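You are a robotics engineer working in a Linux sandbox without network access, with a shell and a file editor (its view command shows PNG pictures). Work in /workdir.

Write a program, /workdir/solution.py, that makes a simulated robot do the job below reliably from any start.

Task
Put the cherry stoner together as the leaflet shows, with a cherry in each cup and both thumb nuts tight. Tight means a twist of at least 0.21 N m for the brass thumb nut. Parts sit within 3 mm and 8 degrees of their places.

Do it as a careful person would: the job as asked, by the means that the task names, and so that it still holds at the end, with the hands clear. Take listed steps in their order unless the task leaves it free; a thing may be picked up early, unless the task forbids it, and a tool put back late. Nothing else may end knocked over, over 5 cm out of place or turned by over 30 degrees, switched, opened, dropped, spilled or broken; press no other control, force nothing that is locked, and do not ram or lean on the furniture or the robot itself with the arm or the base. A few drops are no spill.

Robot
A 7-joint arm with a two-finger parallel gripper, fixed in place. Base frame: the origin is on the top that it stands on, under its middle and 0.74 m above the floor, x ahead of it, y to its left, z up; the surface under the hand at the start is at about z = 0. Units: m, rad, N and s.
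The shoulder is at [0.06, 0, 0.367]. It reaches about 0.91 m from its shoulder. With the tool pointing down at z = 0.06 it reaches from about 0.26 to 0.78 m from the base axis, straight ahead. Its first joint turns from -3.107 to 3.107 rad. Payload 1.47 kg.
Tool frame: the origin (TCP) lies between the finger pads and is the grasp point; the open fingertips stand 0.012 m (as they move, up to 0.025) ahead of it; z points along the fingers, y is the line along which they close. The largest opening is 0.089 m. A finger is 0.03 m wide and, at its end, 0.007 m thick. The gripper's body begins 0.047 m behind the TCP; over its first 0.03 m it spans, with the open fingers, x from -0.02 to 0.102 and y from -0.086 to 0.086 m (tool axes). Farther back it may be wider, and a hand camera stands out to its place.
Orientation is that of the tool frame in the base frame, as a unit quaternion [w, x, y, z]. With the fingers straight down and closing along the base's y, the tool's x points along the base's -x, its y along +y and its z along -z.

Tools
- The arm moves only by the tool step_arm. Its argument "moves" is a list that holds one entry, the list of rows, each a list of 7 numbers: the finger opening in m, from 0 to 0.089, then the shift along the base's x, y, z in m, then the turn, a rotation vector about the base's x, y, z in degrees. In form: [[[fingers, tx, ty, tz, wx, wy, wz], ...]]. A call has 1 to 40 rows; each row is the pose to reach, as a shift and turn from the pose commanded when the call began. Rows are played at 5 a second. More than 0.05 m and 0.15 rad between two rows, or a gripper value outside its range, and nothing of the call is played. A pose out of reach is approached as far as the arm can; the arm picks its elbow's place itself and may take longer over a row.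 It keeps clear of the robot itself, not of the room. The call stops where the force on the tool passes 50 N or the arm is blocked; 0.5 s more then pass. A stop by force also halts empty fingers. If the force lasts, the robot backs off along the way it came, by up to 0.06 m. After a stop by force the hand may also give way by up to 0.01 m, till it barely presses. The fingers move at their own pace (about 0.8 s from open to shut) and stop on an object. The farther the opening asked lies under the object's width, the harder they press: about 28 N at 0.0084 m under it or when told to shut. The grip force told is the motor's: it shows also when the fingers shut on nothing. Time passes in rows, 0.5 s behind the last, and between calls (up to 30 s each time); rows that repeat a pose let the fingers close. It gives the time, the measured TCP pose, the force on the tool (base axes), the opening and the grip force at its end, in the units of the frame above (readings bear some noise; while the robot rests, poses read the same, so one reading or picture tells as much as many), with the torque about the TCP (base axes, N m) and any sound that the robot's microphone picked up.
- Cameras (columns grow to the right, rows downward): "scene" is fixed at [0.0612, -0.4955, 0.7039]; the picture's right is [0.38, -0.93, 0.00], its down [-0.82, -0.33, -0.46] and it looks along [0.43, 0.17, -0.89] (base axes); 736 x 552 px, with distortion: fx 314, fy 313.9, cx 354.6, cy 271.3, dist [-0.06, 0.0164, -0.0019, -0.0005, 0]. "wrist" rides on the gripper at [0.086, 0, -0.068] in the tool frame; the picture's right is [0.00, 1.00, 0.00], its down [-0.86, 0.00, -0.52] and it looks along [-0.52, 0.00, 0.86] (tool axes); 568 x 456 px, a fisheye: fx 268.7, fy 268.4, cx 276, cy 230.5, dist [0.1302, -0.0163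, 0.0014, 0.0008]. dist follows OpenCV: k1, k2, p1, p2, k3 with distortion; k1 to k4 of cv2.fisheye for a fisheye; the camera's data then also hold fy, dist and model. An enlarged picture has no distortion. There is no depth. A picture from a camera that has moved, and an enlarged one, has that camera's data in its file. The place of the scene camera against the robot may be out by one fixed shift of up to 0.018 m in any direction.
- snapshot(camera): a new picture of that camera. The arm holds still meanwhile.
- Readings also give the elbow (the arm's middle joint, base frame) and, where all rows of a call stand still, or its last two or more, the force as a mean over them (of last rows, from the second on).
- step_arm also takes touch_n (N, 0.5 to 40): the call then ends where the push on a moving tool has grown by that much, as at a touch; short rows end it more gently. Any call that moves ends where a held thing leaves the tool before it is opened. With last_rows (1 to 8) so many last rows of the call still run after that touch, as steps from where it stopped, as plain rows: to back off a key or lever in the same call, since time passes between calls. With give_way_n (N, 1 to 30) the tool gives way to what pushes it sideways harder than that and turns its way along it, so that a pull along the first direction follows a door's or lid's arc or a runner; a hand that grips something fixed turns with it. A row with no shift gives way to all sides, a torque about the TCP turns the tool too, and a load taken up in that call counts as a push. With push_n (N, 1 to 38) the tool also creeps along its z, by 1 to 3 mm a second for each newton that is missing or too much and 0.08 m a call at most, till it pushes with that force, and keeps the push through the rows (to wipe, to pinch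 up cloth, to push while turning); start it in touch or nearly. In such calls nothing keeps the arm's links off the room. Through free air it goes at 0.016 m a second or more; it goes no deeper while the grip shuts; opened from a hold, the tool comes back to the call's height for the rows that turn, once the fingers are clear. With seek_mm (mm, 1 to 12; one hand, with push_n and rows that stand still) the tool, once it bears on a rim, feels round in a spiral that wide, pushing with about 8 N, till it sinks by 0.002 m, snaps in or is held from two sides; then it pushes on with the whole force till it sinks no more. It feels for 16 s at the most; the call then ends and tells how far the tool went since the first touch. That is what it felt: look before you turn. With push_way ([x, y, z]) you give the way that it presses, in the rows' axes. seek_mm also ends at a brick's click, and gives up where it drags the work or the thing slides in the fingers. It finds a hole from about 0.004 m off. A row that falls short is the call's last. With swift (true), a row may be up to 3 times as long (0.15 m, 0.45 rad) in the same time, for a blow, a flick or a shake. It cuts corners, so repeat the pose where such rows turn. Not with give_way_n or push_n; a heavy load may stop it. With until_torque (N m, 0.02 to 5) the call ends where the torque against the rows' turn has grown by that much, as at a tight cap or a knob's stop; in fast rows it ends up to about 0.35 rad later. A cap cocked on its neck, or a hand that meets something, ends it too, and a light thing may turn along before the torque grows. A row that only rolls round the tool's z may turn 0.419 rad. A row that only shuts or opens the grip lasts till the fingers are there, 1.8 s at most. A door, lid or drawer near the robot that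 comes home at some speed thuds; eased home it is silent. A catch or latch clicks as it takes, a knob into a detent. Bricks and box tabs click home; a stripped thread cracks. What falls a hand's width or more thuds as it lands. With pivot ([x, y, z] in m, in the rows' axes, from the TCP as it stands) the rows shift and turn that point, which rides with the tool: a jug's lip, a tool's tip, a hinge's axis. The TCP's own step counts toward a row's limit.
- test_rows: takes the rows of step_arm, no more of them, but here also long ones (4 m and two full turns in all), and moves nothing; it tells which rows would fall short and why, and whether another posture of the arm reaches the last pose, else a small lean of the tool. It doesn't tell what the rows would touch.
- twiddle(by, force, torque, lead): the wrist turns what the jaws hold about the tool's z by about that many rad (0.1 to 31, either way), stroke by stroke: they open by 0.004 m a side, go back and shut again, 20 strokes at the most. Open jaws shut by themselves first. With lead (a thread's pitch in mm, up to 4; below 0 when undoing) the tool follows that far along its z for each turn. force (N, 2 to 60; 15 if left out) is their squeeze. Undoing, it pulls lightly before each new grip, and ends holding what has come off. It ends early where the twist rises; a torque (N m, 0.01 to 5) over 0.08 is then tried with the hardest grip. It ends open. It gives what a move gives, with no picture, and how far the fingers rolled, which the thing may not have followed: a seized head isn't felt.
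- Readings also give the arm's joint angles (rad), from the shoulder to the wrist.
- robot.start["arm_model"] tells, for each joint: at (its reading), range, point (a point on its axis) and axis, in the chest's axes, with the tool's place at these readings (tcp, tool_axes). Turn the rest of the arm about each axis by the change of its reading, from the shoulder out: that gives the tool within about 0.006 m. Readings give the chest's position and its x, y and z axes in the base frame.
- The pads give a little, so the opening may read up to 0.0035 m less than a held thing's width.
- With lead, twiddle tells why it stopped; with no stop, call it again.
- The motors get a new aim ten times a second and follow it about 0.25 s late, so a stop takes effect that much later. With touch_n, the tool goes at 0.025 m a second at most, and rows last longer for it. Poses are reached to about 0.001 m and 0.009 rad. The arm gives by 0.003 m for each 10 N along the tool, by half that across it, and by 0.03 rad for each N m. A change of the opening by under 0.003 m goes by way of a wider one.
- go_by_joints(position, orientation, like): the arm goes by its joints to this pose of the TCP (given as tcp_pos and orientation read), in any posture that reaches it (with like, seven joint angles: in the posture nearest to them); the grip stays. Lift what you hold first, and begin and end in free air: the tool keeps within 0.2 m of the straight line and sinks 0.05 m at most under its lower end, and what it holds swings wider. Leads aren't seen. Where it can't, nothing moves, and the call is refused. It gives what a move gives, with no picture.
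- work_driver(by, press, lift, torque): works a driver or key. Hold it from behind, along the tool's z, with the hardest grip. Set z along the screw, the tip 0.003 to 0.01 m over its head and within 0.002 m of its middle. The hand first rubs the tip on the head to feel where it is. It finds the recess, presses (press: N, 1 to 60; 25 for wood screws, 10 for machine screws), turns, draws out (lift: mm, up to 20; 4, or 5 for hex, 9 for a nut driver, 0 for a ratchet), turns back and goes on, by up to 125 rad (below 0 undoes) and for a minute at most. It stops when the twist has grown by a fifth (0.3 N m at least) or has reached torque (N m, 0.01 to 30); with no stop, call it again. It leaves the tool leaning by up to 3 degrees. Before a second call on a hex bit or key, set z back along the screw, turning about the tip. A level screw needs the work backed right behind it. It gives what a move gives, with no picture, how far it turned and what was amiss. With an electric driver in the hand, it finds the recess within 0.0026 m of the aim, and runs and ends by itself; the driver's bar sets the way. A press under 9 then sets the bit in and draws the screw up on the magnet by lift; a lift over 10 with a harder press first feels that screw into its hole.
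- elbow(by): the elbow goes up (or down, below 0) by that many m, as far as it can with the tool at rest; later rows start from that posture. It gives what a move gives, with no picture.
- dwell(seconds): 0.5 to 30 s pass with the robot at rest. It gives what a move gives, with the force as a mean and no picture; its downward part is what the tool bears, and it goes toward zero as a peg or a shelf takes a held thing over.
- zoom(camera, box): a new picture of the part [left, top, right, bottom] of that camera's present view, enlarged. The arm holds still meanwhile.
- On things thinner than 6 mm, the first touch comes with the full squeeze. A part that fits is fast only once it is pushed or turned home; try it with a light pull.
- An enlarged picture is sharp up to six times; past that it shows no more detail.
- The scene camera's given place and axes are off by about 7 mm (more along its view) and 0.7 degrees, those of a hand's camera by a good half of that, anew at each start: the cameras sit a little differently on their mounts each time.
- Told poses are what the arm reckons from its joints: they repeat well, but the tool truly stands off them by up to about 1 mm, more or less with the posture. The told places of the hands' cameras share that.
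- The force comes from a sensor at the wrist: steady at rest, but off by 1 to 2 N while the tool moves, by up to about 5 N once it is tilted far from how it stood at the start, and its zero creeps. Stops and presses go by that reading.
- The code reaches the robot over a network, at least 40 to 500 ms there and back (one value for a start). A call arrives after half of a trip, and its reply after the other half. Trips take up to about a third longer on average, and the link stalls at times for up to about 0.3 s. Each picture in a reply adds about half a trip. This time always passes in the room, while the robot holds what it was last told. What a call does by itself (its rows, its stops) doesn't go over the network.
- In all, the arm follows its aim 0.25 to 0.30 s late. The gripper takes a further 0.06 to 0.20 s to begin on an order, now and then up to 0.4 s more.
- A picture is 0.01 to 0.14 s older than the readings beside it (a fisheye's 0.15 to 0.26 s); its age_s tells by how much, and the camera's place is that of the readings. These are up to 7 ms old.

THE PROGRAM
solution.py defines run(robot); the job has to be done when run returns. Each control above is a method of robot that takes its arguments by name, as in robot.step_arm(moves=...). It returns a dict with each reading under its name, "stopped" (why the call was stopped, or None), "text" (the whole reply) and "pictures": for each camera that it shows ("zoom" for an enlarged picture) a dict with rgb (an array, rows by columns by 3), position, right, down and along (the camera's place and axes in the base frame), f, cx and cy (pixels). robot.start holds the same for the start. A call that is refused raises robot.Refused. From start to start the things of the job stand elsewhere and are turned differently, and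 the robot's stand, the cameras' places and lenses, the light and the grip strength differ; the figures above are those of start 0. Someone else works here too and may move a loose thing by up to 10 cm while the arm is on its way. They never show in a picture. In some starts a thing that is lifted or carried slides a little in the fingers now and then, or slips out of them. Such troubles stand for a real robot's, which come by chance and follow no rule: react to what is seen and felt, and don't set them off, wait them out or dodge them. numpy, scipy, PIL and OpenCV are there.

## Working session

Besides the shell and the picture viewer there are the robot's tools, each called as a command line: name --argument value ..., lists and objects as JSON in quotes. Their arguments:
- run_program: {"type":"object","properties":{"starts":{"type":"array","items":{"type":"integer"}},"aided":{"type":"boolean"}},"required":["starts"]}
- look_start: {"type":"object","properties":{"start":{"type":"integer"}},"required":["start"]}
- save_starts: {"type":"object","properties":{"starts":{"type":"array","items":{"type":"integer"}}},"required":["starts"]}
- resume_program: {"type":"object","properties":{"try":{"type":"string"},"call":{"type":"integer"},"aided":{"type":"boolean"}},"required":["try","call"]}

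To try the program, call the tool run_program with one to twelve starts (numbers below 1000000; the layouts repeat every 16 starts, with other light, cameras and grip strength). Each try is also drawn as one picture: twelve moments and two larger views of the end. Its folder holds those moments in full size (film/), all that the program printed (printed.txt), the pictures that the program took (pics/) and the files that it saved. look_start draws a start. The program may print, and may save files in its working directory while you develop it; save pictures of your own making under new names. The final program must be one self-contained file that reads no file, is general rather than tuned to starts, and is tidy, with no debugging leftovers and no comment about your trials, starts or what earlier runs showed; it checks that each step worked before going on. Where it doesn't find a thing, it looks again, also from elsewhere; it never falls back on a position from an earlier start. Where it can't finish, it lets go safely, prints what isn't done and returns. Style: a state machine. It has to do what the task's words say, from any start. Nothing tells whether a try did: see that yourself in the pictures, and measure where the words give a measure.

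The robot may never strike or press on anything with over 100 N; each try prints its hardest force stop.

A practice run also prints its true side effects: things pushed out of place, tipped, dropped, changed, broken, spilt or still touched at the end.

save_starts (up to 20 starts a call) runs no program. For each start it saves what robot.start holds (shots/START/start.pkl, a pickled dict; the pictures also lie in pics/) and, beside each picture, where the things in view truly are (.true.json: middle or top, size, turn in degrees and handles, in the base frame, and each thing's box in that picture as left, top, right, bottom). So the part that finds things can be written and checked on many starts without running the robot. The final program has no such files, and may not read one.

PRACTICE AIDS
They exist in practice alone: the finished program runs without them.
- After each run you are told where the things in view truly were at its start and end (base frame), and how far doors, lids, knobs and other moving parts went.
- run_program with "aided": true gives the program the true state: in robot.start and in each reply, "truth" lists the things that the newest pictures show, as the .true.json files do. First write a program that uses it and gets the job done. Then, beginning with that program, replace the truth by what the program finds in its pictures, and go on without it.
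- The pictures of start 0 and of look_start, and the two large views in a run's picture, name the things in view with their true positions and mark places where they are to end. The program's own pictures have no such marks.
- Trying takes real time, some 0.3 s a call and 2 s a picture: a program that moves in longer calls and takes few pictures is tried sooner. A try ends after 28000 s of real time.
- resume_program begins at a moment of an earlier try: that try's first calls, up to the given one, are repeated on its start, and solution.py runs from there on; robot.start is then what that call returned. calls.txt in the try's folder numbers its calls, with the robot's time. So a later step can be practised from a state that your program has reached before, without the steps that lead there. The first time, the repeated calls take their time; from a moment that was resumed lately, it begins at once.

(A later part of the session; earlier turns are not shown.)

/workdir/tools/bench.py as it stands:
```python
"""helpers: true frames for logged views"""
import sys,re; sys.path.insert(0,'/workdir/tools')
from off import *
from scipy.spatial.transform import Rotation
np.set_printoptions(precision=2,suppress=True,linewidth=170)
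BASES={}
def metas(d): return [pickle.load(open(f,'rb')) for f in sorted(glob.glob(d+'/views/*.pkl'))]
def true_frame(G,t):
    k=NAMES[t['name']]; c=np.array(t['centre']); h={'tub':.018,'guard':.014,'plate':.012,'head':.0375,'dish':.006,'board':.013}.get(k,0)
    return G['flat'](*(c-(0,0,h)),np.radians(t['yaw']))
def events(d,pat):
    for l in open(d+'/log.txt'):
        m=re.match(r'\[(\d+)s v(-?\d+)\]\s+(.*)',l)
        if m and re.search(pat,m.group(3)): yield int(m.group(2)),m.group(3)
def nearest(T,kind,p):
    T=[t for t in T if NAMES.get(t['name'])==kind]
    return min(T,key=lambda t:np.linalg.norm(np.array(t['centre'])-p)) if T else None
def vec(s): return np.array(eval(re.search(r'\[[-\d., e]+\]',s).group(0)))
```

```bash
cd /workdir && cat src/g_machine.py src/y_debug.py
```

```text
# ---------------------------------------------------------------- the job

class Slot:
    """A part's place on the base and how the part goes in, all in mm.

    It is lowered from hover above its place and let go at release above it, or at most short above that.
    ridge is the height of the rim round a pocket.
    """

    def __init__(self, kind, place, hover, release=0.0, short=3.0, ridge=0.0):
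        self.kind, self.place, self.filled = kind, pose(np.array(place) * MM), None
        self.hover, self.release, self.short, self.ridge = hover * MM, release * MM, short * MM, ridge * MM


def leaflet_steps():
    posts = [POST_X * side for side in SIDES]
    return [Slot("tub", (0, 0, 10), hover=22, short=4, ridge=7.5), Slot("plate", (0, 0, 46), hover=105),
            *(Slot("cherry", (x, y, 62.3), hover=24, release=4.5) for x, y in CUPS),
            Slot("guard", (0, 0, 52), hover=30, short=4, ridge=6),
            *(Slot("spring", (x, 0, 94.9), hover=82, short=12) for x in posts),
            Slot("head", (0, 0, 83.5), hover=32),
            *(Slot("nut", (x, 0, 135), hover=15, release=8) for x in posts)]


SNUG_TWIST, TIGHT_TWIST = 0.07, 0.3
CHERRY_OPENINGS, CHERRY_MOST_SQUEEZE = np.array([20.3, 18.3, 16.8]) * MM, 8.0
MOST_SETBACKS = 30


class Assembly:
    """The state machine. Each state is a method that returns the next state; a Setback leads to recover."""

    def __init__(self, robot):
        self.arm = Arm(robot)
        self.scene, self.slots = Scene(self.arm), leaflet_steps()
        self.thing = self.slot = self.grip = self.held = self.target = self.trouble = None
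        self.setbacks = self.surveys = 0

    def run(self):
        state = self.find_base
        while state:
            DEBUG.state(self, state)  #D
            try:
                state = state()
            except (Setback, self.arm.robot.Refused) as trouble:
                DEBUG.log('SETBACK', state.__name__, self.thing and self.thing.kind, str(trouble)[:160], self.arm.tool[:3, 3])  #D
                self.setbacks, self.trouble = self.setbacks + 1, str(trouble)
                state = self.recover if self.setbacks < MOST_SETBACKS and self.scene.base else self.give_up

    # ---- getting to know the table

    def find_base(self):
        arm, scene, ahead = self.arm, self.scene, bearing_of(self.arm.tool[:3, 3])
        for bearing in ahead + np.array([0, 0.6, -0.6, 1.2, -1.2]):
            middle, views = around(0.47, bearing, 0), []
            for side in SIDES:
                scene.move_to(aimed(middle, bearing, 0.05, 0.5) @ pose((0, 0.06 * side, 0)))
                views.append(arm.picture((106, 0, 446, 340)))
            arm.camera.table_colour = np.median([view.image.reshape(-1, 3) for view in views], (0, 1))
            for merit, frame in candidates(Chart(views, middle, 0.4), "base")[:3]:
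                base = Thing("base", frame)
                share, base.frame = best_fit(base, [frame], views, (), 6 * MM, False)
                if merit > 0.4 and share > LEAST_SHARE["base"]:
                    scene.base = base
                    scene.fixed.append(base)
                    return self.calibrate
        raise Setback("the stoner's base was not found")

    def calibrate(self):
        """Sees the base from several sides, which gives both its place and the camera's seat on the hand."""
        arm, base, views = self.arm, self.scene.base, []
        base.frame = flat(*base.position[:2], 0, yaw_of(base.frame))
        for turn, slant, reach in ((-1.4, 0.35, 0.36), (-1.4, -0.1, 0.26), (0, 0.35, 0.3), (0, -0.15, 0.26),
                                   (1.4, -0.1, 0.26), (1.4, 0.35, 0.36), (0.4, 0, 0.45)):
            self.scene.move_to(aimed(base.position + 0.04 * UP, bearing_of(base.position) + turn, slant, reach))
            views.append(arm.picture_of(base.cloud, 0.015))
        spread = (0.01, 0.01, 0, 0, 0, 0.05)
        share = fit_edges(base, views, spread, reaches=(24, 16, 12, 8, 6, 4, 3, 2, 2), calibrate=True)
        DEBUG.log('base', share, base.position, np.degrees(yaw_of(base.frame)), arm.camera.error * 1000)  #D
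        if share < LEAST_SHARE["base"]:
            raise Setback("the base could not be measured")
        return self.survey

    def survey(self):
        self.scene.survey(wide=self.surveys % 2 == 1)
        self.surveys += 1
        return self.choose

    # ---- finding a part and taking it

    def frame_of(self, slot):
        return self.scene.base.frame @ slot.place

    def crowds_base(self, thing):
        beyond = np.abs(apply(inverse(self.scene.base.frame), thing.cloud)[:, :2]) - self.scene.base.shape.boxes[0][1, :2]
        return np.linalg.norm(np.maximum(beyond, 0), axis=1).min() < (0.028 if thing.kind in ("nut", "spring") else 0.004)

    def choose(self):
        """Takes up the leaflet's next step; a loose part that lies on the base is set aside first."""
        scene, slot = self.scene, next((slot for slot in self.slots if not slot.filled), None)
        self.arm.straighten()
        if slot is None:
            self.slot = next((slot for slot in self.slots if slot.kind == "nut" and not slot.filled.tight), None)
            self.thing = self.slot and self.slot.filled
            return self.plan if self.slot else self.inspect
        at_hand = [thing for thing in scene.loose if thing.kind == slot.kind]
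        if not at_hand or (self.surveys == 1 and not self.slots[0].filled and any(map(scene.missing, PARTS))):
            self.trouble = f"no {slot.kind} was found"
            return self.survey if self.surveys < 5 else self.give_up
        goal = self.frame_of(slot)
        wanted = min(at_hand, key=lambda thing: 0.3 * thing.setbacks + distance(thing.frame, goal)
                     - self.crowds_base(thing) - 10 * scene.on_posts(thing))
        in_the_way = [thing for thing in scene.loose
                      if thing is not wanted and thing.times_set_aside < 2 and self.crowds_base(thing)]
        in_the_way.sort(key=lambda thing: thing.setbacks - thing.cloud[:, 2].max())
        self.thing, self.slot = (in_the_way[0], None) if in_the_way and not scene.on_posts(wanted) else (wanted, slot)
        return self.locate

    def locate(self):
        scene, thing = self.scene, self.thing
        if scene.refit(thing, scene.look_at(thing.cloud)):
            scene.tidy_clutter()
            return self.plan
        scene.loose.remove(thing)
        raise Setback(f"the {thing.kind} is not where it was seen")

    def plan(self):
        """Chooses a grip that serves to put the part in its place, else one to set it or a neighbour aside."""
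        arm, scene, thing = self.arm, self.scene, self.thing
        room = Room(scene, without=[thing])
        for slot in dict.fromkeys([self.slot, None]):
            for grip in room.best_grips(thing, raised(self.frame_of(slot), slot.release) if slot else None):
                legs = Room(scene).route(arm.tool, backed(grip, 0.06), fingers(thing.kind)[0])
                if arm.can_follow(sum(legs, []) + [grip]):
                    self.grip, self.slot = grip, self.slot if scene.on_posts(thing) else slot
                    DEBUG.log('  grip', polar(grip), 'gap', room.hand_gap([grip], fingers(thing.kind)[0]), 'slot', slot is not None)  #D
                    return self.reach
                DEBUG.log('  unreachable', polar(grip))  #D
        neighbours = [other for other in scene.others(thing, 0.2) if other in scene.loose and other.times_set_aside < 2]
        for other in sorted(neighbours, key=lambda other: other.gap_to(thing.cloud, 0.2)):
            if Room(scene, without=[thing, other]).best_grips(thing, most=1):
                self.thing, self.slot = other, None
                other.times_set_aside += 1
                return self.locate
        raise Setback(f"there is no way to grip the {thing.kind}")

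    def confirm(self, view):
        """Checks that the part still lies as it was measured, and moves the grip along with a small change."""
        thing, before = self.thing, self.thing.frame
        share = fit_edges(thing, [view], spread_of(thing, 1.5 * MM, True), self.scene.others(thing), reaches=(9, 6, 4, 3))
        DEBUG.log('  confirm', share, (thing.position - before[:3, 3]) * 1000, DEBUG.error(thing))  #D
        if share < 0.8 * LEAST_SHARE[thing.kind] or distance(thing.frame, before) > 3.5 * MM:
            thing.frame = before
            if thing.setbacks % 4 < 3:
                raise Setback(f"the {thing.kind} does not lie as it did")
        self.grip = thing.frame @ inverse(before) @ self.grip

    def reach(self):
        arm, thing = self.arm, self.thing
        arm.opening = fingers(thing.kind)[0]
        self.scene.move_to(backed(self.grip, 0.06))
        self.confirm(arm.close_up(thing.cloud))
        arm.steady_at(backed(self.grip, 0.06))
        if not arm.feel_to(self.grip, 4) and distance(arm.tool, self.grip) > 2.5 * MM:
            raise Setback(f"the hand met something on its way to the {thing.kind}")
        self.confirm(arm.close_up(thing.cloud))
        arm.steady_at(self.grip)
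        return self.grasp

    def grasp(self):
        arm, thing = self.arm, self.thing
        _, width, squeezed, _ = fingers(thing.kind)
        for opening in CHERRY_OPENINGS if thing.kind == "cherry" else [squeezed]:
            arm.set_fingers(opening)
            if arm.squeeze > 1.8:
                break
        DEBUG.log('  shut', arm.gap * 1000, arm.squeeze)  #D
        if not arm.holds or abs(arm.gap - width) > 4.5 * MM or (thing.kind == "cherry" and arm.squeeze > CHERRY_MOST_SQUEEZE):
            raise Setback(f"the fingers did not close on the {thing.kind} alone")
        if thing.kind == "nut" and self.slot and self.scene.on_posts(thing):
            self.target = raised(self.frame_of(self.slot), self.slot.release)
            return self.tighten
        view = arm.close_up(thing.cloud)
        self.confirm(view)
        planned, off = inverse(self.grip) @ thing.frame, inverse(view.tool) @ self.grip
        hold = pose(off[:3, 3] * (1, 0, 1), turn_of(off) * (0, 1, 0)) @ planned
        self.held = Held(thing, hold, Tracing(Thing(thing.kind, view.tool @ hold), view))
        if self.slot and self.scene.on_posts(thing):
            self.target = min(placings(self.held, self.frame_of(self.slot)),
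                              key=lambda placing: np.linalg.norm(turn_of(placing[1] @ inverse(arm.tool))))[0]
            return self.push_home
        return self.lift

    def lift(self):
        arm = self.arm
        way = Room(self.scene, self.held).way_out(arm.tool, arm.gap)
        path = [step for a, b in zip([arm.tool] + way, way) for step in line(a, b, 5 * MM)]
        if not arm.follow(path, touch_n=14):
            if arm.holds:
                self.held = None
            raise Setback(f"the {self.thing.kind} did not come up")
        return self.carry

    # ---- putting it in

    def has_slid(self):
        """Whether the part has moved in the fingers; if so, the hold is measured anew."""
        arm, held, kind = self.arm, self.held, self.thing.kind
        if not arm.holds:
            raise Setback(f"the {kind} slipped out")
        view = arm.close_up(apply(arm.tool @ held.hold, self.thing.shape.cloud))
        kept, slid = (Thing(kind, view.tool @ held.hold, held.tracing) for _ in range(2))
        axes, free = view.tool[:3, :3], np.r_[1, 1, 1, [kind != "cherry"] * 2, kind in OUTLINES] * MM
        kept_share = fit_edges(kept, [view], free * (0.3, 0.3, 0.3, 4, 4, 2), axes=axes, reaches=(3, 2.5, 2.5))
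        search_edges(slid, [view], free * (3, 0.3, 4, 4, 60, 2), axes=axes, rounds=7, count=600)
        slid_share = fit_edges(slid, [view], free * (1, 0.3, 1, 4, 20, 2), axes=axes, reaches=(4, 3, 2.5, 2.5))
        change = inverse(view.tool) @ slid.frame
        DEBUG.log('  hold', len(held.tracing.edges[0]), kept_share, slid_share, (change - held.hold)[:3, 3] * 1000, np.degrees(turn_of(change @ inverse(held.hold))).round(1), DEBUG.error(Thing(kind, view.tool @ held.hold)), arm.gap * 1000, arm.squeeze)  #D
        if slid_share < max(kept_share + 0.25, 0.55) or held.slides > 5:
            return False
        held.hold, held.slides = change, held.slides + 1
        return True

    def seat(self):
        """The tool's pose when the part is at its target."""
        return self.target @ inverse(self.held.upright)

    def hover(self):
        return raised(self.seat(), self.slot.hover if self.slot else 0.025)

    def targets(self, room):
        """Where the held part could go, the best first: its slot (if it has one), then free spots on the table."""
        if self.slot:
            for _, target in room.best_placings(self.held, [raised(self.frame_of(self.slot), self.slot.release)], 8):
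                yield self.slot, target
        for frame in itertools.islice(room.free_spots(self.thing), 20):
            for _, target in room.best_placings(self.held, [frame], 2):
                yield None, target

    def carry(self):
        arm, room = self.arm, Room(self.scene, self.held)
        for self.slot, self.target in self.targets(room):
            legs = room.route(arm.tool, self.hover(), arm.gap)
            if arm.can_follow(sum(legs, []) + [self.seat()]):
                DEBUG.log('  seat', polar(self.seat()), 'slot', self.slot is not None, 'top', max([0] + [leg[-1][2, 3] for leg in legs]))  #D
                for leg in legs:
                    arm.travel(leg)
                if self.has_slid():
                    return self.carry
                return self.put_down if not self.slot or self.slot.kind == "cherry" else self.insert
            DEBUG.log('  unreachable', polar(self.seat()))  #D
        raise Setback(f"there is nowhere to put the {self.thing.kind}")

    def lower(self):
        """Lowers the part till it touches; tells how far it is then over its seat."""
        arm, floor = self.arm, self.seat()[2, 3]
        beyond = -MM if self.thing.kind == "cherry" else 2 * MM
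        if arm.tool[2, 3] > floor - beyond + MM:
            arm.feel_to(raised(arm.tool, floor - beyond - arm.tool[2, 3]), 4)
        DEBUG.log('  lowered', (arm.tool[:3, 3] - self.seat()[:3, 3]) * 1000, arm.reply['force'], arm.reply['torque'], (arm.stopped or '')[:60], arm.gap * 1000)  #D
        if not arm.holds:
            raise Setback(f"the {self.thing.kind} slipped out")
        return arm.tool[2, 3] - floor

    def back_up(self):
        arm = self.arm
        if not arm.feel_to(raised(arm.tool, self.hover()[2, 3] - arm.tool[2, 3]), 14) and not arm.holds:
            raise Setback(f"the {self.thing.kind} slipped out")
        return not arm.stopped

    def put_down(self):
        """Sets a part on the table, or a cherry in its cup."""
        self.arm.steady_at(self.hover())
        if self.lower() > (9 if self.thing.kind in OUTLINES else 6) * MM:
            self.back_up()
            raise Setback(f"something is in the way of the {self.thing.kind}")
        return self.release

    def cornered(self, height, offset, tilt):
        """The tool's pose when the corner by the fingers is lowest, at height and by offset nearer to its ridges."""
        x, y = np.where(inverse(self.held.hold)[:2, 3] < 0, -1, 1)
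        corner = self.thing.shape.bounds[1] * (x, y, 0)
        tipped = pose(corner + (x * offset, y * offset, height), (-0.08 * y * tilt, 0.055 * x * tilt, 0)) @ pose(-corner)
        return self.target @ tipped @ inverse(self.held.hold)

    def tip_into_pocket(self):
        """Dips one corner into the pocket, draws it to the ridges there and levels the part."""
        arm, dipped = self.arm, self.slot.ridge - 3 * MM
        arm.travel(line(arm.tool, self.cornered(self.slot.hover - 6 * MM, -2.5 * MM, 1), 3 * MM))
        arm.steady_at(self.cornered(self.slot.hover - 6 * MM, -2.5 * MM, 1))
        if not arm.feel_to(self.cornered(dipped, -2.5 * MM, 1), 4) and distance(arm.tool, self.cornered(dipped, -2.5 * MM, 1)) > 2 * MM:
            return np.inf
        arm.follow([self.cornered(dipped, offset * MM, 1) for offset in (-1.5, -0.6, 0.2, 0.8, 0.8)]
                   + [self.cornered(dipped, 0.8 * MM, tilt) for tilt in np.linspace(0.85, 0, 7)]
                   + [self.cornered(dipped - MM, 0.2 * MM, 0)], touch_n=12)
        DEBUG.log('  tipped', (arm.tool[:3, 3] - self.seat()[:3, 3]) * 1000, arm.reply['force'], arm.reply['torque'], (arm.stopped or '')[:60])  #D
        return np.inf if arm.stopped else self.lower()

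    def slide_down_posts(self):
        """Lowers the part, and feels for the way on wherever it catches; tells how far it stays over its seat."""
        short = self.lower()
        for _ in range(3):
            if short <= self.slot.short:
                break
            self.arm.seek(7)
            DEBUG.log('  seek', (self.arm.tool[:3, 3] - self.seat()[:3, 3]) * 1000, (self.arm.stopped or '')[:90])  #D
            short, before = self.lower(), short
            if short > before - MM:
                break
        return short

    def insert(self):
        for _ in range(3):
            self.arm.steady_at(self.hover())
            if (self.tip_into_pocket() if self.slot.ridge else self.slide_down_posts()) <= self.slot.short:
                return self.tighten if self.slot.kind == "nut" else self.release
            if not self.back_up():
                return self.release
            if self.has_slid():
                return self.carry
        raise Setback(f"the {self.thing.kind} does not go in")

    def push_home(self):
        """Levels a part that hangs on the posts and works it down."""
        arm = self.arm
        arm.follow(line(arm.tool, raised(self.seat(), arm.tool[2, 3] - self.seat()[2, 3] + 2 * MM), MM), touch_n=14)
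        return self.release if self.slide_down_posts() <= self.slot.short or not self.back_up() else self.insert

    def run_down(self, twist):
        """Screws the nut down to a twist; tells how far the fingers rolled, or None if it never stood fast."""
        total = 0.0
        for _ in range(6):
            rolled, fast = self.arm.twiddle(25, twist)
            DEBUG.log('  twiddle', twist, rolled, self.arm.stopped, (self.arm.tool[:3, 3] - self.target[:3, 3]) * 1000, np.array(self.arm.joints))  #D
            total += rolled
            if fast:
                return total
        return None

    def tighten(self):
        """A nut that is tightened alone levers the far end of the stack up, so the first one is left a little slack."""
        nut = self.thing
        other = next((slot.filled for slot in self.slots if slot.kind == "nut" and slot is not self.slot), None)
        rolled = self.run_down(TIGHT_TWIST if other else SNUG_TWIST)
        if rolled is not None and other:
            nut.tight = self.run_down(TIGHT_TWIST) is not None
            other.tight = other.tight and rolled < 0.7
        elif rolled is not None:
            self.arm.twiddle(-4.5, TIGHT_TWIST)
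            DEBUG.log('  twiddle back', self.arm.reply.get('fingers rolled'), self.arm.stopped, self.arm.gap)  #D
        return self.release

    def release(self):
        arm, thing = self.arm, self.thing
        arm.set_fingers(fingers(thing.kind)[3])
        thing.frame, self.held = raised(self.target, -self.slot.release if self.slot else 0), None
        arm.travel(line(arm.tool, raised(arm.tool, 0.03), 0.008))
        if self.slot:
            return self.check
        thing.times_set_aside += 1
        return self.choose

    def check(self):
        scene, thing, slot = self.scene, self.thing, self.slot
        right = scene.sits(thing, thing.frame, scene.look_at(thing.cloud))
        scene.loose, scene.placed = ([other for other in things if other is not thing] for things in (scene.loose, scene.placed))
        (scene.placed if right else scene.loose).append(thing)
        slot.filled = thing if right else None
        if not right:
            raise Setback(f"the {thing.kind} does not sit right")
        return self.choose

    # ---- setbacks and the end

    def recover(self):
        """Gets the hand clear, and looks again for the part if it is no longer where it was."""
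        arm, scene, thing = self.arm, self.scene, self.thing
        if thing is None:
            return self.calibrate if not self.surveys else self.choose
        thing.setbacks += 1
        if self.held and arm.holds:
            self.slot = None
            return self.carry
        if self.held:
            thing.frame, self.held = arm.tool @ self.held.hold, None
            scene.loose.remove(thing)
        arm.set_fingers(max(arm.opening, fingers(thing.kind)[3]))
        if arm.tool[2, 3] < 0.2:
            arm.feel_to(backed(arm.tool, 0.05), 14)
        if thing not in scene.loose + scene.placed:
            scene.search_near(thing.position)
        return self.choose

    def inspect(self):
        views = self.scene.look_at(self.scene.base.cloud)
        astray = [slot.kind for slot in self.slots[-3:] if not self.scene.sits(slot.filled, self.frame_of(slot), views)]
        print("Not sure of: " + ", ".join(astray) if astray else "The stoner is put together and both nuts are tight.")
        return None

    def give_up(self):
        """Puts down what is held, draws the hand back and tells what is left."""
        arm = self.arm
        with contextlib.suppress(Setback, arm.robot.Refused):
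            if self.held and arm.holds:
                arm.feel_to(raised(arm.tool, -arm.tool[2, 3]), 3)
            if arm.holds:
                arm.set_fingers(fingers(self.thing.kind)[3])
            arm.feel_to(raised(arm.tool, max(0.02, 0.25 - arm.tool[2, 3])), 14)
        left = [slot.kind for slot in self.slots if not slot.filled or (slot.kind == "nut" and not slot.filled.tight)]
        print(f"Stopped, since {self.trouble}. Not done:", ", ".join(left))
        return None


def run(robot):
    robot = DEBUG.begin(robot)  #D
    if robot is None: return  #D
    Assembly(robot).run()
class Debug:  #D
    def __init__(self): self.n, self.truth, self.t, self.file = 0, {}, 0, None  #D
    def picture(self, view, reply, arm):  #D
        view.n = self.n; self.n += 1; self.t = arm.reply['t']  #D
        os.makedirs('views', exist_ok=True)  #D
        p = {k: v for k, v in reply['pictures']['zoom'].items() if k != 'rgb'}  #D
        pickle.dump(dict(p=p, tcp=view.tool[:3, 3], gap=arm.gap, truth=reply.get('truth'), t=self.t, error=arm.camera.error, colour=arm.camera.table_colour, joints=arm.joints), open(f'views/{view.n:03d}.pkl', 'wb'))  #D
        self.last_truth = reply.get('truth') or []  #D
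    def log(self, *a):  #D
        self.file = self.file or open('log.txt', 'w')  #D
        print(f'[{self.t:.0f}s v{self.n - 1}]', *[np.round(x, 4).tolist() if isinstance(x, (np.ndarray, float)) else x for x in a], file=self.file, flush=True)  #D
    def begin(self, robot):  #D
        self.robot = robot = Traced(robot)  #D
        if 'arm_model' in robot.start: pickle.dump(dict(robot.start), open('start.pkl', 'wb')); return robot  #D
        import base64, io, zlib  #D
        u = pickle.Unpickler(io.BytesIO(zlib.decompress(base64.b64decode(RESUME))))  #D
        u.persistent_load = lambda k: robot if k == 'robot' else SHAPES[k[6:]] if k.startswith('shape ') else globals()[k]  #D
        job, name, robot.n = u.load()  #D
        job.find_base = getattr(job, name); job.run()  #D
    def state(self, job, state):  #D
        self.log('>', state.__name__, job.thing and job.thing.kind, job.slot is not None, 'call', self.robot.n)  #D
        os.makedirs('states', exist_ok=True); job.__dict__.pop('find_base', None)  #D
        job.arm.camera.lens = {k: v for k, v in job.arm.camera.lens.items() if k != 'rgb'}  #D
        job.arm.reply = {k: v for k, v in job.arm.reply.items() if k not in ('pictures', 'truth')}  #D
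        if state.__name__ in ('plan', 'grasp', 'release', 'lift'): return  #D
        ids = {id(self.robot): 'robot', **{id(v): 'shape ' + k for k, v in SHAPES.items()}, **{id(v): k for k, v in globals().items() if isinstance(v, type) and v.__module__ == __name__}}  #D
        with open(f'states/{self.robot.n:04d}_{state.__name__}.pkl', 'wb') as f:  #D
            p = pickle.Pickler(f); p.persistent_id = lambda o: ids.get(id(o)); p.dump((job, state.__name__, self.robot.n))  #D
class Traced:  #D
    def __init__(self, robot): self.r, self.n, self.f, self.start, self.Refused = robot, 0, open('trace.txt', 'w'), robot.start, robot.Refused  #D
    def __getattr__(self, name):  #D
        def call(**k):  #D
            self.n += 1; m = k.get('moves', [[]])[0]  #D
            head = f"{self.n} {name} {len(m) or ''} {np.round(np.array(m[-1]) * ([1e3] * 4 + [1] * 3), 1).tolist() if m else ''} { {a: b for a, b in k.items() if a != 'moves'} or ''}"  #D
            try: r = getattr(self.r, name)(**k)  #D
            except self.Refused as e: print(head, 'REFUSED', e, file=self.f, flush=True); raise  #D
            if 'tcp_pos' in r: DEBUG.t = r['t']; head += f" -> {r['t']:.0f}s {np.round(np.array(r['tcp_pos']) * 1e3, 1).tolist()} F{r['force']} T{r['torque']} gap {r['finger_gap'] * 1e3:.1f} {r['gripper_force']}N {r.get('stopped') or ''} {r.get('sound') or r.get('sounds') or ''}"  #D
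            extra = [l for l in r.get('text', '').splitlines() if any(w in l for w in ('sound', 'heard', 'fall short', 'fell short'))]  #D
            print(head.replace(', ', ','), *extra[:2], file=self.f, flush=True); return r  #D
        return call  #D
DEBUG = Debug()  #D
NAMES = {'white stone tub': 'tub', 'white cup plate': 'plate', 'ripe cherry': 'cherry', 'clear splash guard': 'guard', 'red punch head': 'head', 'coil spring': 'spring', 'brass thumb nut': 'nut', 'shallow cherry dish': 'dish', 'peg board': 'board'}  #D
def _error(thing):  #D
    c = apply(thing.frame, thing.shape.bounds.mean(0) * (0, 0, 1)) + (thing.kind == 'head') * thing.frame[:3, 2] * 0.001  #D
    T = [t for t in getattr(DEBUG, 'last_truth', []) if NAMES.get(t['name']) == thing.kind]  #D
    if not T: return ''  #D
    t = min(T, key=lambda t: np.linalg.norm(t['centre'] - c))  #D
    return f"ERR{np.round((c - t['centre']) * 1e3, 1).tolist()} lean {np.degrees(lean_of(thing.frame)):.1f}/{t.get('tilt')}" + (f" yaw {(np.degrees(yaw_of(thing.frame)) - t['yaw'] + 90) % 180 - 90:.1f}" if thing.kind in OUTLINES else '')  #D
DEBUG.error = _error  #D
```

```bash
cd /workdir; cat tools/build.py tools/st.py; ls runs | tail -20; ls tools
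```

```text
"""build.py [final] [parts=abcd] [resume=DIR:CALL] [extra files]: concatenates src into solution.py"""
import sys,glob,base64,zlib
args=sys.argv[1:]; final='final' in args; parts=[a[6:] for a in args if a.startswith('parts=')]
files=[f for f in sorted(glob.glob('/workdir/src/*.py')) if not parts or f.split('/')[-1][0] in parts[0]]+[a for a in args if a.endswith('.py')]
text=''.join(open(f).read() for f in files)
for a in args:
    if a.startswith('resume='):
        d,c=a[7:].split(':'); f=sorted(glob.glob(f'/workdir/runs/{d}*/states/{int(c):04d}_*.pkl'))[-1]; print(f)
        text+='RESUME = "'+base64.b64encode(zlib.compress(open(f,'rb').read(),9)).decode()+'"  #D\n'
if final: text=''.join(l for l in text.splitlines(True) if not l.rstrip().endswith('#D'))
compile(text,'s','exec'); open('/workdir/solution.py','w').write(text); print(len(text.splitlines()),'lines',len(text),'bytes')
"""state(G,dir,call): loads a saved state offline"""
import sys,glob,pickle; sys.path.insert(0,'/workdir/tools')
from bench import *
def state(G,d,call):
    fs=sorted(glob.glob(f'/workdir/runs/{d}/states/*.pkl')); f=[x for x in fs if int(x.split('/')[-1][:4])<=call][-1]
    u=pickle.Unpickler(open(f,'rb')); u.persistent_load=lambda k: None if k=='robot' else G['SHAPES'][k[6:]] if k.startswith('shape ') else G[k]
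    job,name,n=u.load(); print(f.split('/')[-1]); return job
def everything():
    G=load('a','b','c','d','e','f','g','y'); G['DEBUG'].log=lambda *a: print(*[np.round(x,3).tolist() if isinstance(x,(float,np.ndarray)) else x for x in a]); return G
019_start33
019_start34
019_start35
019_start36
019_start37
019_start38
019_start39
020_start0
020_start12
020_start2
020_start5
021_start48
021_start49
021_start51
021_start52
021_start56
021_start62
022_start49
022_start56
022_start62
bench.py
build.py
exp2.py
explib.py
f1.py
g1.py
g2.py
lg.sh
m1.py
m2.py
m2pre.py
m3.py
metro.py
montage.py
names.py
off.py
p_off.py
slides.py
st.py
stats.py
tops.py
vv.py
x_ch.py
x_survey.py
```

View /workdir/start0/pics/000_scene.png

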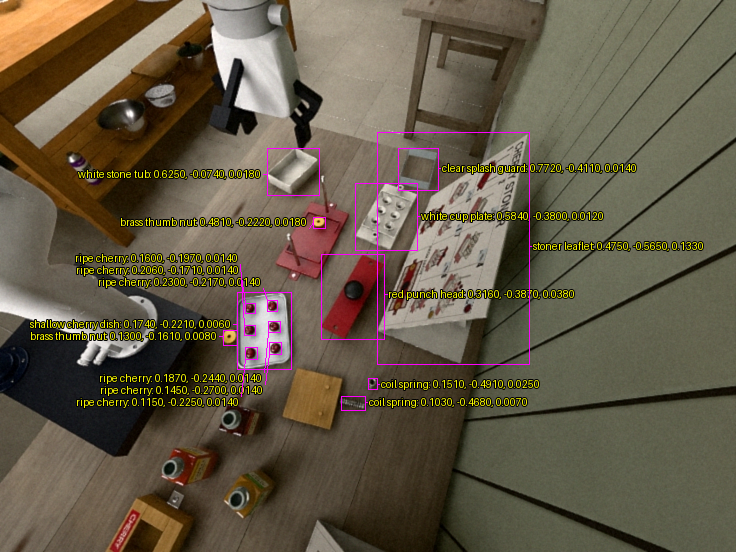

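```bash
cd /workdir && cat tools/x_ch.py | head -60; grep -h "step_arm" runs/022_start49/trace.txt | grep -o "\[[0-9.]*,0.0,0.0,0.0,.*" | sed -e 's/,0.0,0.0,0.0,[-0.,]*\]//' -e 's/->.*gap/gap/' | sed -n 1,60p | cut -c1-90; cat tools/bench.py tools/p_off.py
```

```text
def run(robot):
    robot = DEBUG.begin(robot); arm = Arm(robot); S = Scene(arm); L = DEBUG.log
    T = robot.start['truth'] + robot.snapshot(camera='scene')['truth']
    c0 = np.array(robot.start['tcp_pos']); key = min(BASES, key=lambda k: min(np.linalg.norm(np.array(t['centre'][:2]) - k) for t in T if 'plate' in t['name']))
    dish, nut, post = BASES[key]
    S.base = Thing('base', flat(*post[2:4], 0, post[4])); S.fixed += [S.base, Thing('dish', flat(*dish[:2], 0, np.radians(dish[2])))]
    arm.travel(line(arm.tool, raised(arm.tool, -0.05)))
    S.move_to(overlooking(np.array([*dish[:2], 0]), 0.38, 0)); arm.picture((126, 0, 426, 300))
    C = [Thing('cherry', pose(t['centre'])) for t in DEBUG.last_truth if 'ripe' in t['name']]; S.loose += C
    def rows(seq, wiggle=0):
        t = arm.reply['t']; arm.opening = seq[-1] * MM
        arm.note(robot.step_arm(moves=[[[o * MM, 0, 0, wiggle * MM * (k % 2), 0, 0, 0] for k, o in enumerate(seq)]]))
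        return f"{seq[-1]:.1f}:{arm.gap * 1e3:.1f}/{arm.squeeze}N/{arm.reply['t'] - t:.1f}s{'!' if arm.stopped else ''}"
    def width(c):
        v = arm.close_up(c.cloud); r = v.image[..., 0] - v.image[..., 1] > 0.45; u = np.round(v.project(c.position[None])[0]).astype(int)
        lab = ndimage.label(ndimage.binary_fill_holes(r))[0]; m = lab == lab[u[1], u[0]]
        return round(float(np.sort(m.sum(1))[-8] * np.linalg.norm(v.eye - c.position) / v.f * 1e3), 1)
    ramp_ = list(np.arange(30.5, 20.9, -0.5))
    L('air', rows([31] * 3), rows(ramp_), rows([31] * 3), rows(ramp_, 0.3), rows([31] * 3), rows([22.4] * 3), rows([21.6] * 3), rows([20.8]), rows([31] * 3), rows([20.8]), rows([31] * 3), rows([26.5, 23.4, 20.3]))
    plans = [lambda: [rows([20.3] * 3)], lambda: [rows(ramp_ + [21] * 2)], lambda: [rows(ramp_ + [21] * 2, 0.3)],
             lambda: [rows([25.6] * 3), rows([22.4] * 3), rows([21.6] * 3)], lambda: [rows([22.4] * 3), rows([31] * 3), rows([21.4] * 3)], lambda: [rows([26.5] * 3), rows([23.4] * 3), rows([20.3] * 3)]]
    for k, (c, plan) in enumerate(zip(C, plans)):
        g = Room(S, without=[c]).best_grips(c, None, 1)[0]; arm.opening = 31 * MM
        S.move_to(backed(g, 0.06)); arm.feel_to(g, 4); arm.steady_at(g); out = [width(c)]
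        for _ in range(4):
            out += plan(); rows([31] * 3); out.append(width(c))
        L('plan', k, *out); arm.travel(line(arm.tool, backed(g, 0.06)))
    arm.travel(line(arm.tool, raised(arm.tool, 0.15))); arm.opening = 42 * MM
    def go(p, z): 
        t = tool_at((*p, z), bearing_of(np.array(p))); arm.travel(arc(arm.tool, raised(t, arm.tool[2, 3] - z), 0.03)); return t
    t = go(nut, 0.0273); arm.feel_to(t, 4); arm.steady_at(t); arm.set_fingers(0.018); arm.travel(line(arm.tool, raised(t, 0.2)))
    t = go(post[:2], 0.18); arm.travel(line(arm.tool, t)); arm.steady_at(t); arm.feel_to(raised(t, -0.02), 4); L('on post', arm.tool[:3, 3], arm.gap, arm.squeeze)
    def yaw():
        arm.close_up(apply(arm.tool, SHAPES['nut'].cloud + (0, 0, 0.02))); return [(t['yaw'], t['centre'][2]) for t in DEBUG.last_truth if 'nut' in t['name'] and t['centre'][2] > 0.1]
    def twist(by, torque, step):
        arm.opening = 0.0; n = int(abs(by) / step)
        r = arm.note(robot.step_arm(moves=[[[0, 0, 0, 0, 0, 0, -float(np.degrees(by)) * k / n] for k in range(1, n + 1)]], until_torque=torque))
        a = r['torque'][2]; s = (arm.stopped or '')[:50]; d = arm.note(robot.dwell(seconds=0.5))
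        return f"twist {by} {torque}: T {a} then {d['torque'][2]} roll {np.degrees(polar(arm.tool)[3]):.1f} {s} nut {yaw()}"
    for _ in range(5):
        rolled, fast = arm.twiddle(25, 0.07); L('twiddle', rolled, fast, arm.tool[2, 3], yaw())
        if fast: break
    L(arm.reply['text'][:900])
    arm.travel(arc(arm.tool, tool_at(arm.tool[:3, 3], bearing_of(arm.tool[:3, 3]) + 1.0))); arm.set_fingers(0.0); L('shut', arm.gap, arm.squeeze, arm.reply['torque'], yaw())
    for torque in (0.1, 0.1, 0.1, 0.1): L(twist(0.6, torque, 0.03))
    L(twist(0.3, 1.0, 0.03))
    arm.set_fingers(0.042); L(arm.reply['torque'], yaw()); arm.set_fingers(0.0)
    for torque in (0.1, 0.1, 0.1, 0.1): L(twist(-0.3, torque, 0.03))
    for _ in range(2): L('twiddle', arm.twiddle(25, 0.3), yaw(), arm.reply['t'])
    arm.travel(arc(arm.tool, tool_at(arm.tool[:3, 3], bearing_of(arm.tool[:3, 3])))); arm.set_fingers(0.0); L('shut', arm.gap, arm.squeeze, arm.reply['torque'], yaw())
    for torque in (0.1, 0.1, 0.1, 0.1): L(twist(0.3, torque, 0.03))
    arm.set_fingers(0.042); arm.travel(line(arm.tool, raised(arm.tool, 0.05)))
BASES = {(0.621, 0.082): ((0.283, -0.085, -135), (0.412, -0.277), (0.3728, 0.0545, 0.435, 0.1167, np.pi / 4)),
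         (0.629, -0.385): ((0.211, -0.166, 153), (0.064, -0.412), (0.402, -0.225, 0.49, -0.225, 0)),
         (0.542, -0.39): ((0.179, -0.264, 173), (0.29, -0.448), (0.528, -0.225, 0.44, -0.225, 0))}
[31.0  gap 30.8 0.0N  
[21.0  gap 20.8 0.0N  
[31.0  gap 30.8 0.1N  
[31.0  gap 30.8 0.1N  
[22.4  gap 22.0 0.0N  
[21.6  gap 22.0 0.1N  
[20.8  gap 20.8 0.0N  
[31.0  gap 30.8 0.1N  
[20.8  gap 20.8 0.2N  
[31.0  gap 30.8 0.1N  
[20.3  gap 20.0 0.0N  
[20.3  gap 22.8 5.2N  
[31.0  gap 30.8 0.1N  
[20.3  gap 22.8 5.1N  
[31.0  gap 30.8 0.0N  
[20.3  gap 22.8 5.2N  
[31.0  gap 30.8 0.0N  
[20.3  gap 22.8 5.3N  
[31.0  gap 30.8 0.0N  
[21.0  gap 22.0 3.8N  
[31.0  gap 31.2 0.1N  
[21.0  gap 22.4 2.4N stopped in row 22: the held thing left the tool; the commanded pose i
[31.0  gap 30.8 0.1N  
[21.0  gap 21.6 1.7N stopped in row 22: the held thing left the tool; the commanded pose i
[31.0  gap 31.2 0.2N  
[21.0  gap 21.6 1.2N stopped in row 22: the held thing left the tool; the commanded pose i
[31.0  gap 31.2 0.1N  
[31.0  gap 31.2 0.1N  
[31.0  gap 31.2 0.1N  
[31.0  gap 30.4 0.1N  
[31.0  gap 31.2 0.1N  
[25.6  gap 26.0 0.0N  
[22.4  gap 22.8 0.0N  
[21.6  gap 22.4 0.4N  
[31.0  gap 31.2 0.1N  
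[25.6  gap 25.2 0.0N  
[22.4  gap 22.4 0.5N  
[21.6  gap 22.4 0.8N  
[31.0  gap 31.2 0.0N  
[25.6  gap 25.2 0.1N  
[22.4  gap 22.4 0.1N  
[21.6  gap 22.4 0.3N  
[31.0  gap 31.2 0.1N  
[25.6  gap 25.6 0.0N  
[22.4  gap 22.8 0.1N  
[21.6  gap 22.0 1.1N  
[31.0  gap 30.8 0.1N  
[22.4  gap 22.4 0.2N  
[31.0  gap 31.2 0.0N  
[21.4  gap 22.0 0.9N  
[31.0  gap 30.4 0.2N  
[22.4  gap 22.4 0.1N  
[31.0  gap 30.4 0.1N  
[21.4  gap 22.0 0.7N  
[31.0  gap 30.8 0.0N  
[22.4  gap 22.0 0.5N  
[31.0  gap 31.2 0.1N  
[21.4  gap 22.0 1.1N  
[31.0  gap 30.4 0.1N  
[22.4  gap 22.4 0.1N  
"""helpers: true frames for logged views"""
import sys,re; sys.path.insert(0,'/workdir/tools')
from off import *
from scipy.spatial.transform import Rotation
np.set_printoptions(precision=2,suppress=True,linewidth=170)
BASES={}
def metas(d): return [pickle.load(open(f,'rb')) for f in sorted(glob.glob(d+'/views/*.pkl'))]
def true_frame(G,t):
    k=NAMES[t['name']]; c=np.array(t['centre']); h={'tub':.018,'guard':.014,'plate':.012,'head':.0375,'dish':.006,'board':.013}.get(k,0)
    return G['flat'](*(c-(0,0,h)),np.radians(t['yaw']))
def events(d,pat):
    for l in open(d+'/log.txt'):
        m=re.match(r'\[(\d+)s v(-?\d+)\]\s+(.*)',l)
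        if m and re.search(pat,m.group(3)): yield int(m.group(2)),m.group(3)
def nearest(T,kind,p):
    T=[t for t in T if NAMES.get(t['name'])==kind]
    return min(T,key=lambda t:np.linalg.norm(np.array(t['centre'])-p)) if T else None
def vec(s): return np.array(eval(re.search(r'\[[-\d., e]+\]',s).group(0)))
"""Offline dry run of the planner on the saved surveys."""
import sys,time,os; sys.path.insert(0,'/workdir/tools')
from off import *
G=load('a','b','c','d','e','f','g','y'); globals().update({k:v for k,v in G.items() if not k.startswith('__')})
DEBUG.log=lambda *a: None
for n in eval(sys.argv[1]):
    f=f'/tmp/sc{n}.pkl'
    if not os.path.exists(f):
        cam,V,T,b,s,ch=survey2(G,f'runs/019_start{n}'); S=Scene(None); S.base=b; S.fixed.append(b); S.map_surface(zip(V[::2],V[1::2]))
        S.identify(Chart(V,(0.4,-.1),0.6),['dish','board',*PARTS]); S.tidy_clutter()
        pickle.dump((S.surface,S.clutter,[(t.kind,t.frame) for t in S.fixed+S.loose]),open(f,'wb'))
    su,cl,L=pickle.load(open(f,'rb')); S=Scene(None); S.surface,S.clutter=su,cl; S.fixed=[]
    for k,fr in L:
        t=Thing(k,fr); low=t.cloud[:,2].min()
        if k in OUTLINES: t.frame=flat(*t.position[:2],0,yaw_of(fr))
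        elif k=='cherry': t.frame[2,3]=.014
        elif low<.005: t.frame=raised(fr,-low)
        (S.loose if k in PARTS else S.fixed).append(t)
    S.base=[t for t in S.fixed if t.kind=='base'][0]
    A=Assembly.__new__(Assembly); A.scene=S; out=[]; t0=time.time()
    def aside(t):
        R=Room(S,without=[t]); g=R.best_grips(t,None)
        if not g: out.append(f'!!NOGRIP {t.kind}'); return
        h=Held(t,inverse(g[0])@t.frame); R=Room(S,h); fr=next(R.free_spots(t)); c,tg=R.best_placings(h,[fr],1)[0]; t.frame=tg; out.append(f'aside:{t.kind}(p{np.degrees(np.arccos(min(1,-g[0][2,2]))):.0f})->{np.round(tg[:2,3],2)}')
    for t in list(S.loose):
        if A.crowds_base(t): aside(t)
    for slot in leaflet_steps():
        goal=A.frame_of(slot); t=min([t for t in S.loose if t.kind==slot.kind],key=lambda t:distance(t.frame,goal)); R=Room(S,without=[t]); g=R.best_grips(t,raised(goal,slot.release))
        if len(sys.argv)>2 and t.kind==sys.argv[2]:
            V=[(c+strain(x),R.hand_gap([x],fingers(t.kind)[0]),R.approach_cost(x,fingers(t.kind)[0],.06)) for x,c in grips(t) if strain(x)<9]; print(t.position.round(3),' '.join(f'{a:.1f}/{b*1e3:.0f}/{c:.1f}' for a,b,c in V[::2]))
        if not g: aside(t); g=R.best_grips(t,raised(goal,slot.release))
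        if not g: out.append(f'!!FAIL {t.kind}')
        else:
            h=Held(t,inverse(g[0])@t.frame); R2=Room(S,h); P=R2.best_placings(h,[raised(goal,slot.release)],1)
            if not P: out.append(f'!!NOPLACE {t.kind}')
            else:
                seat=P[0][1]@inverse(h.upright); w=R2.way_out(g[0],fingers(t.kind)[1]); legs=R2.route(w[-1],raised(seat,slot.hover),fingers(t.kind)[1])
                out.append(f"{t.kind[:2]}:p{np.degrees(np.arccos(min(1,-g[0][2,2]))):.0f}g{R.hand_gap([g[0]],fingers(t.kind)[0])*1e3:.0f}/{R2.hand_gap([seat],fingers(t.kind)[3])*1e3:.0f}h{max(l[-1][2,3] for l in legs)*100:.0f}"+('S' if len(w)>1 else ''))
        S.loose.remove(t); S.placed.append(t); t.frame=goal
    print(n,f'{time.time()-t0:.0f}s',' '.join(out))
```

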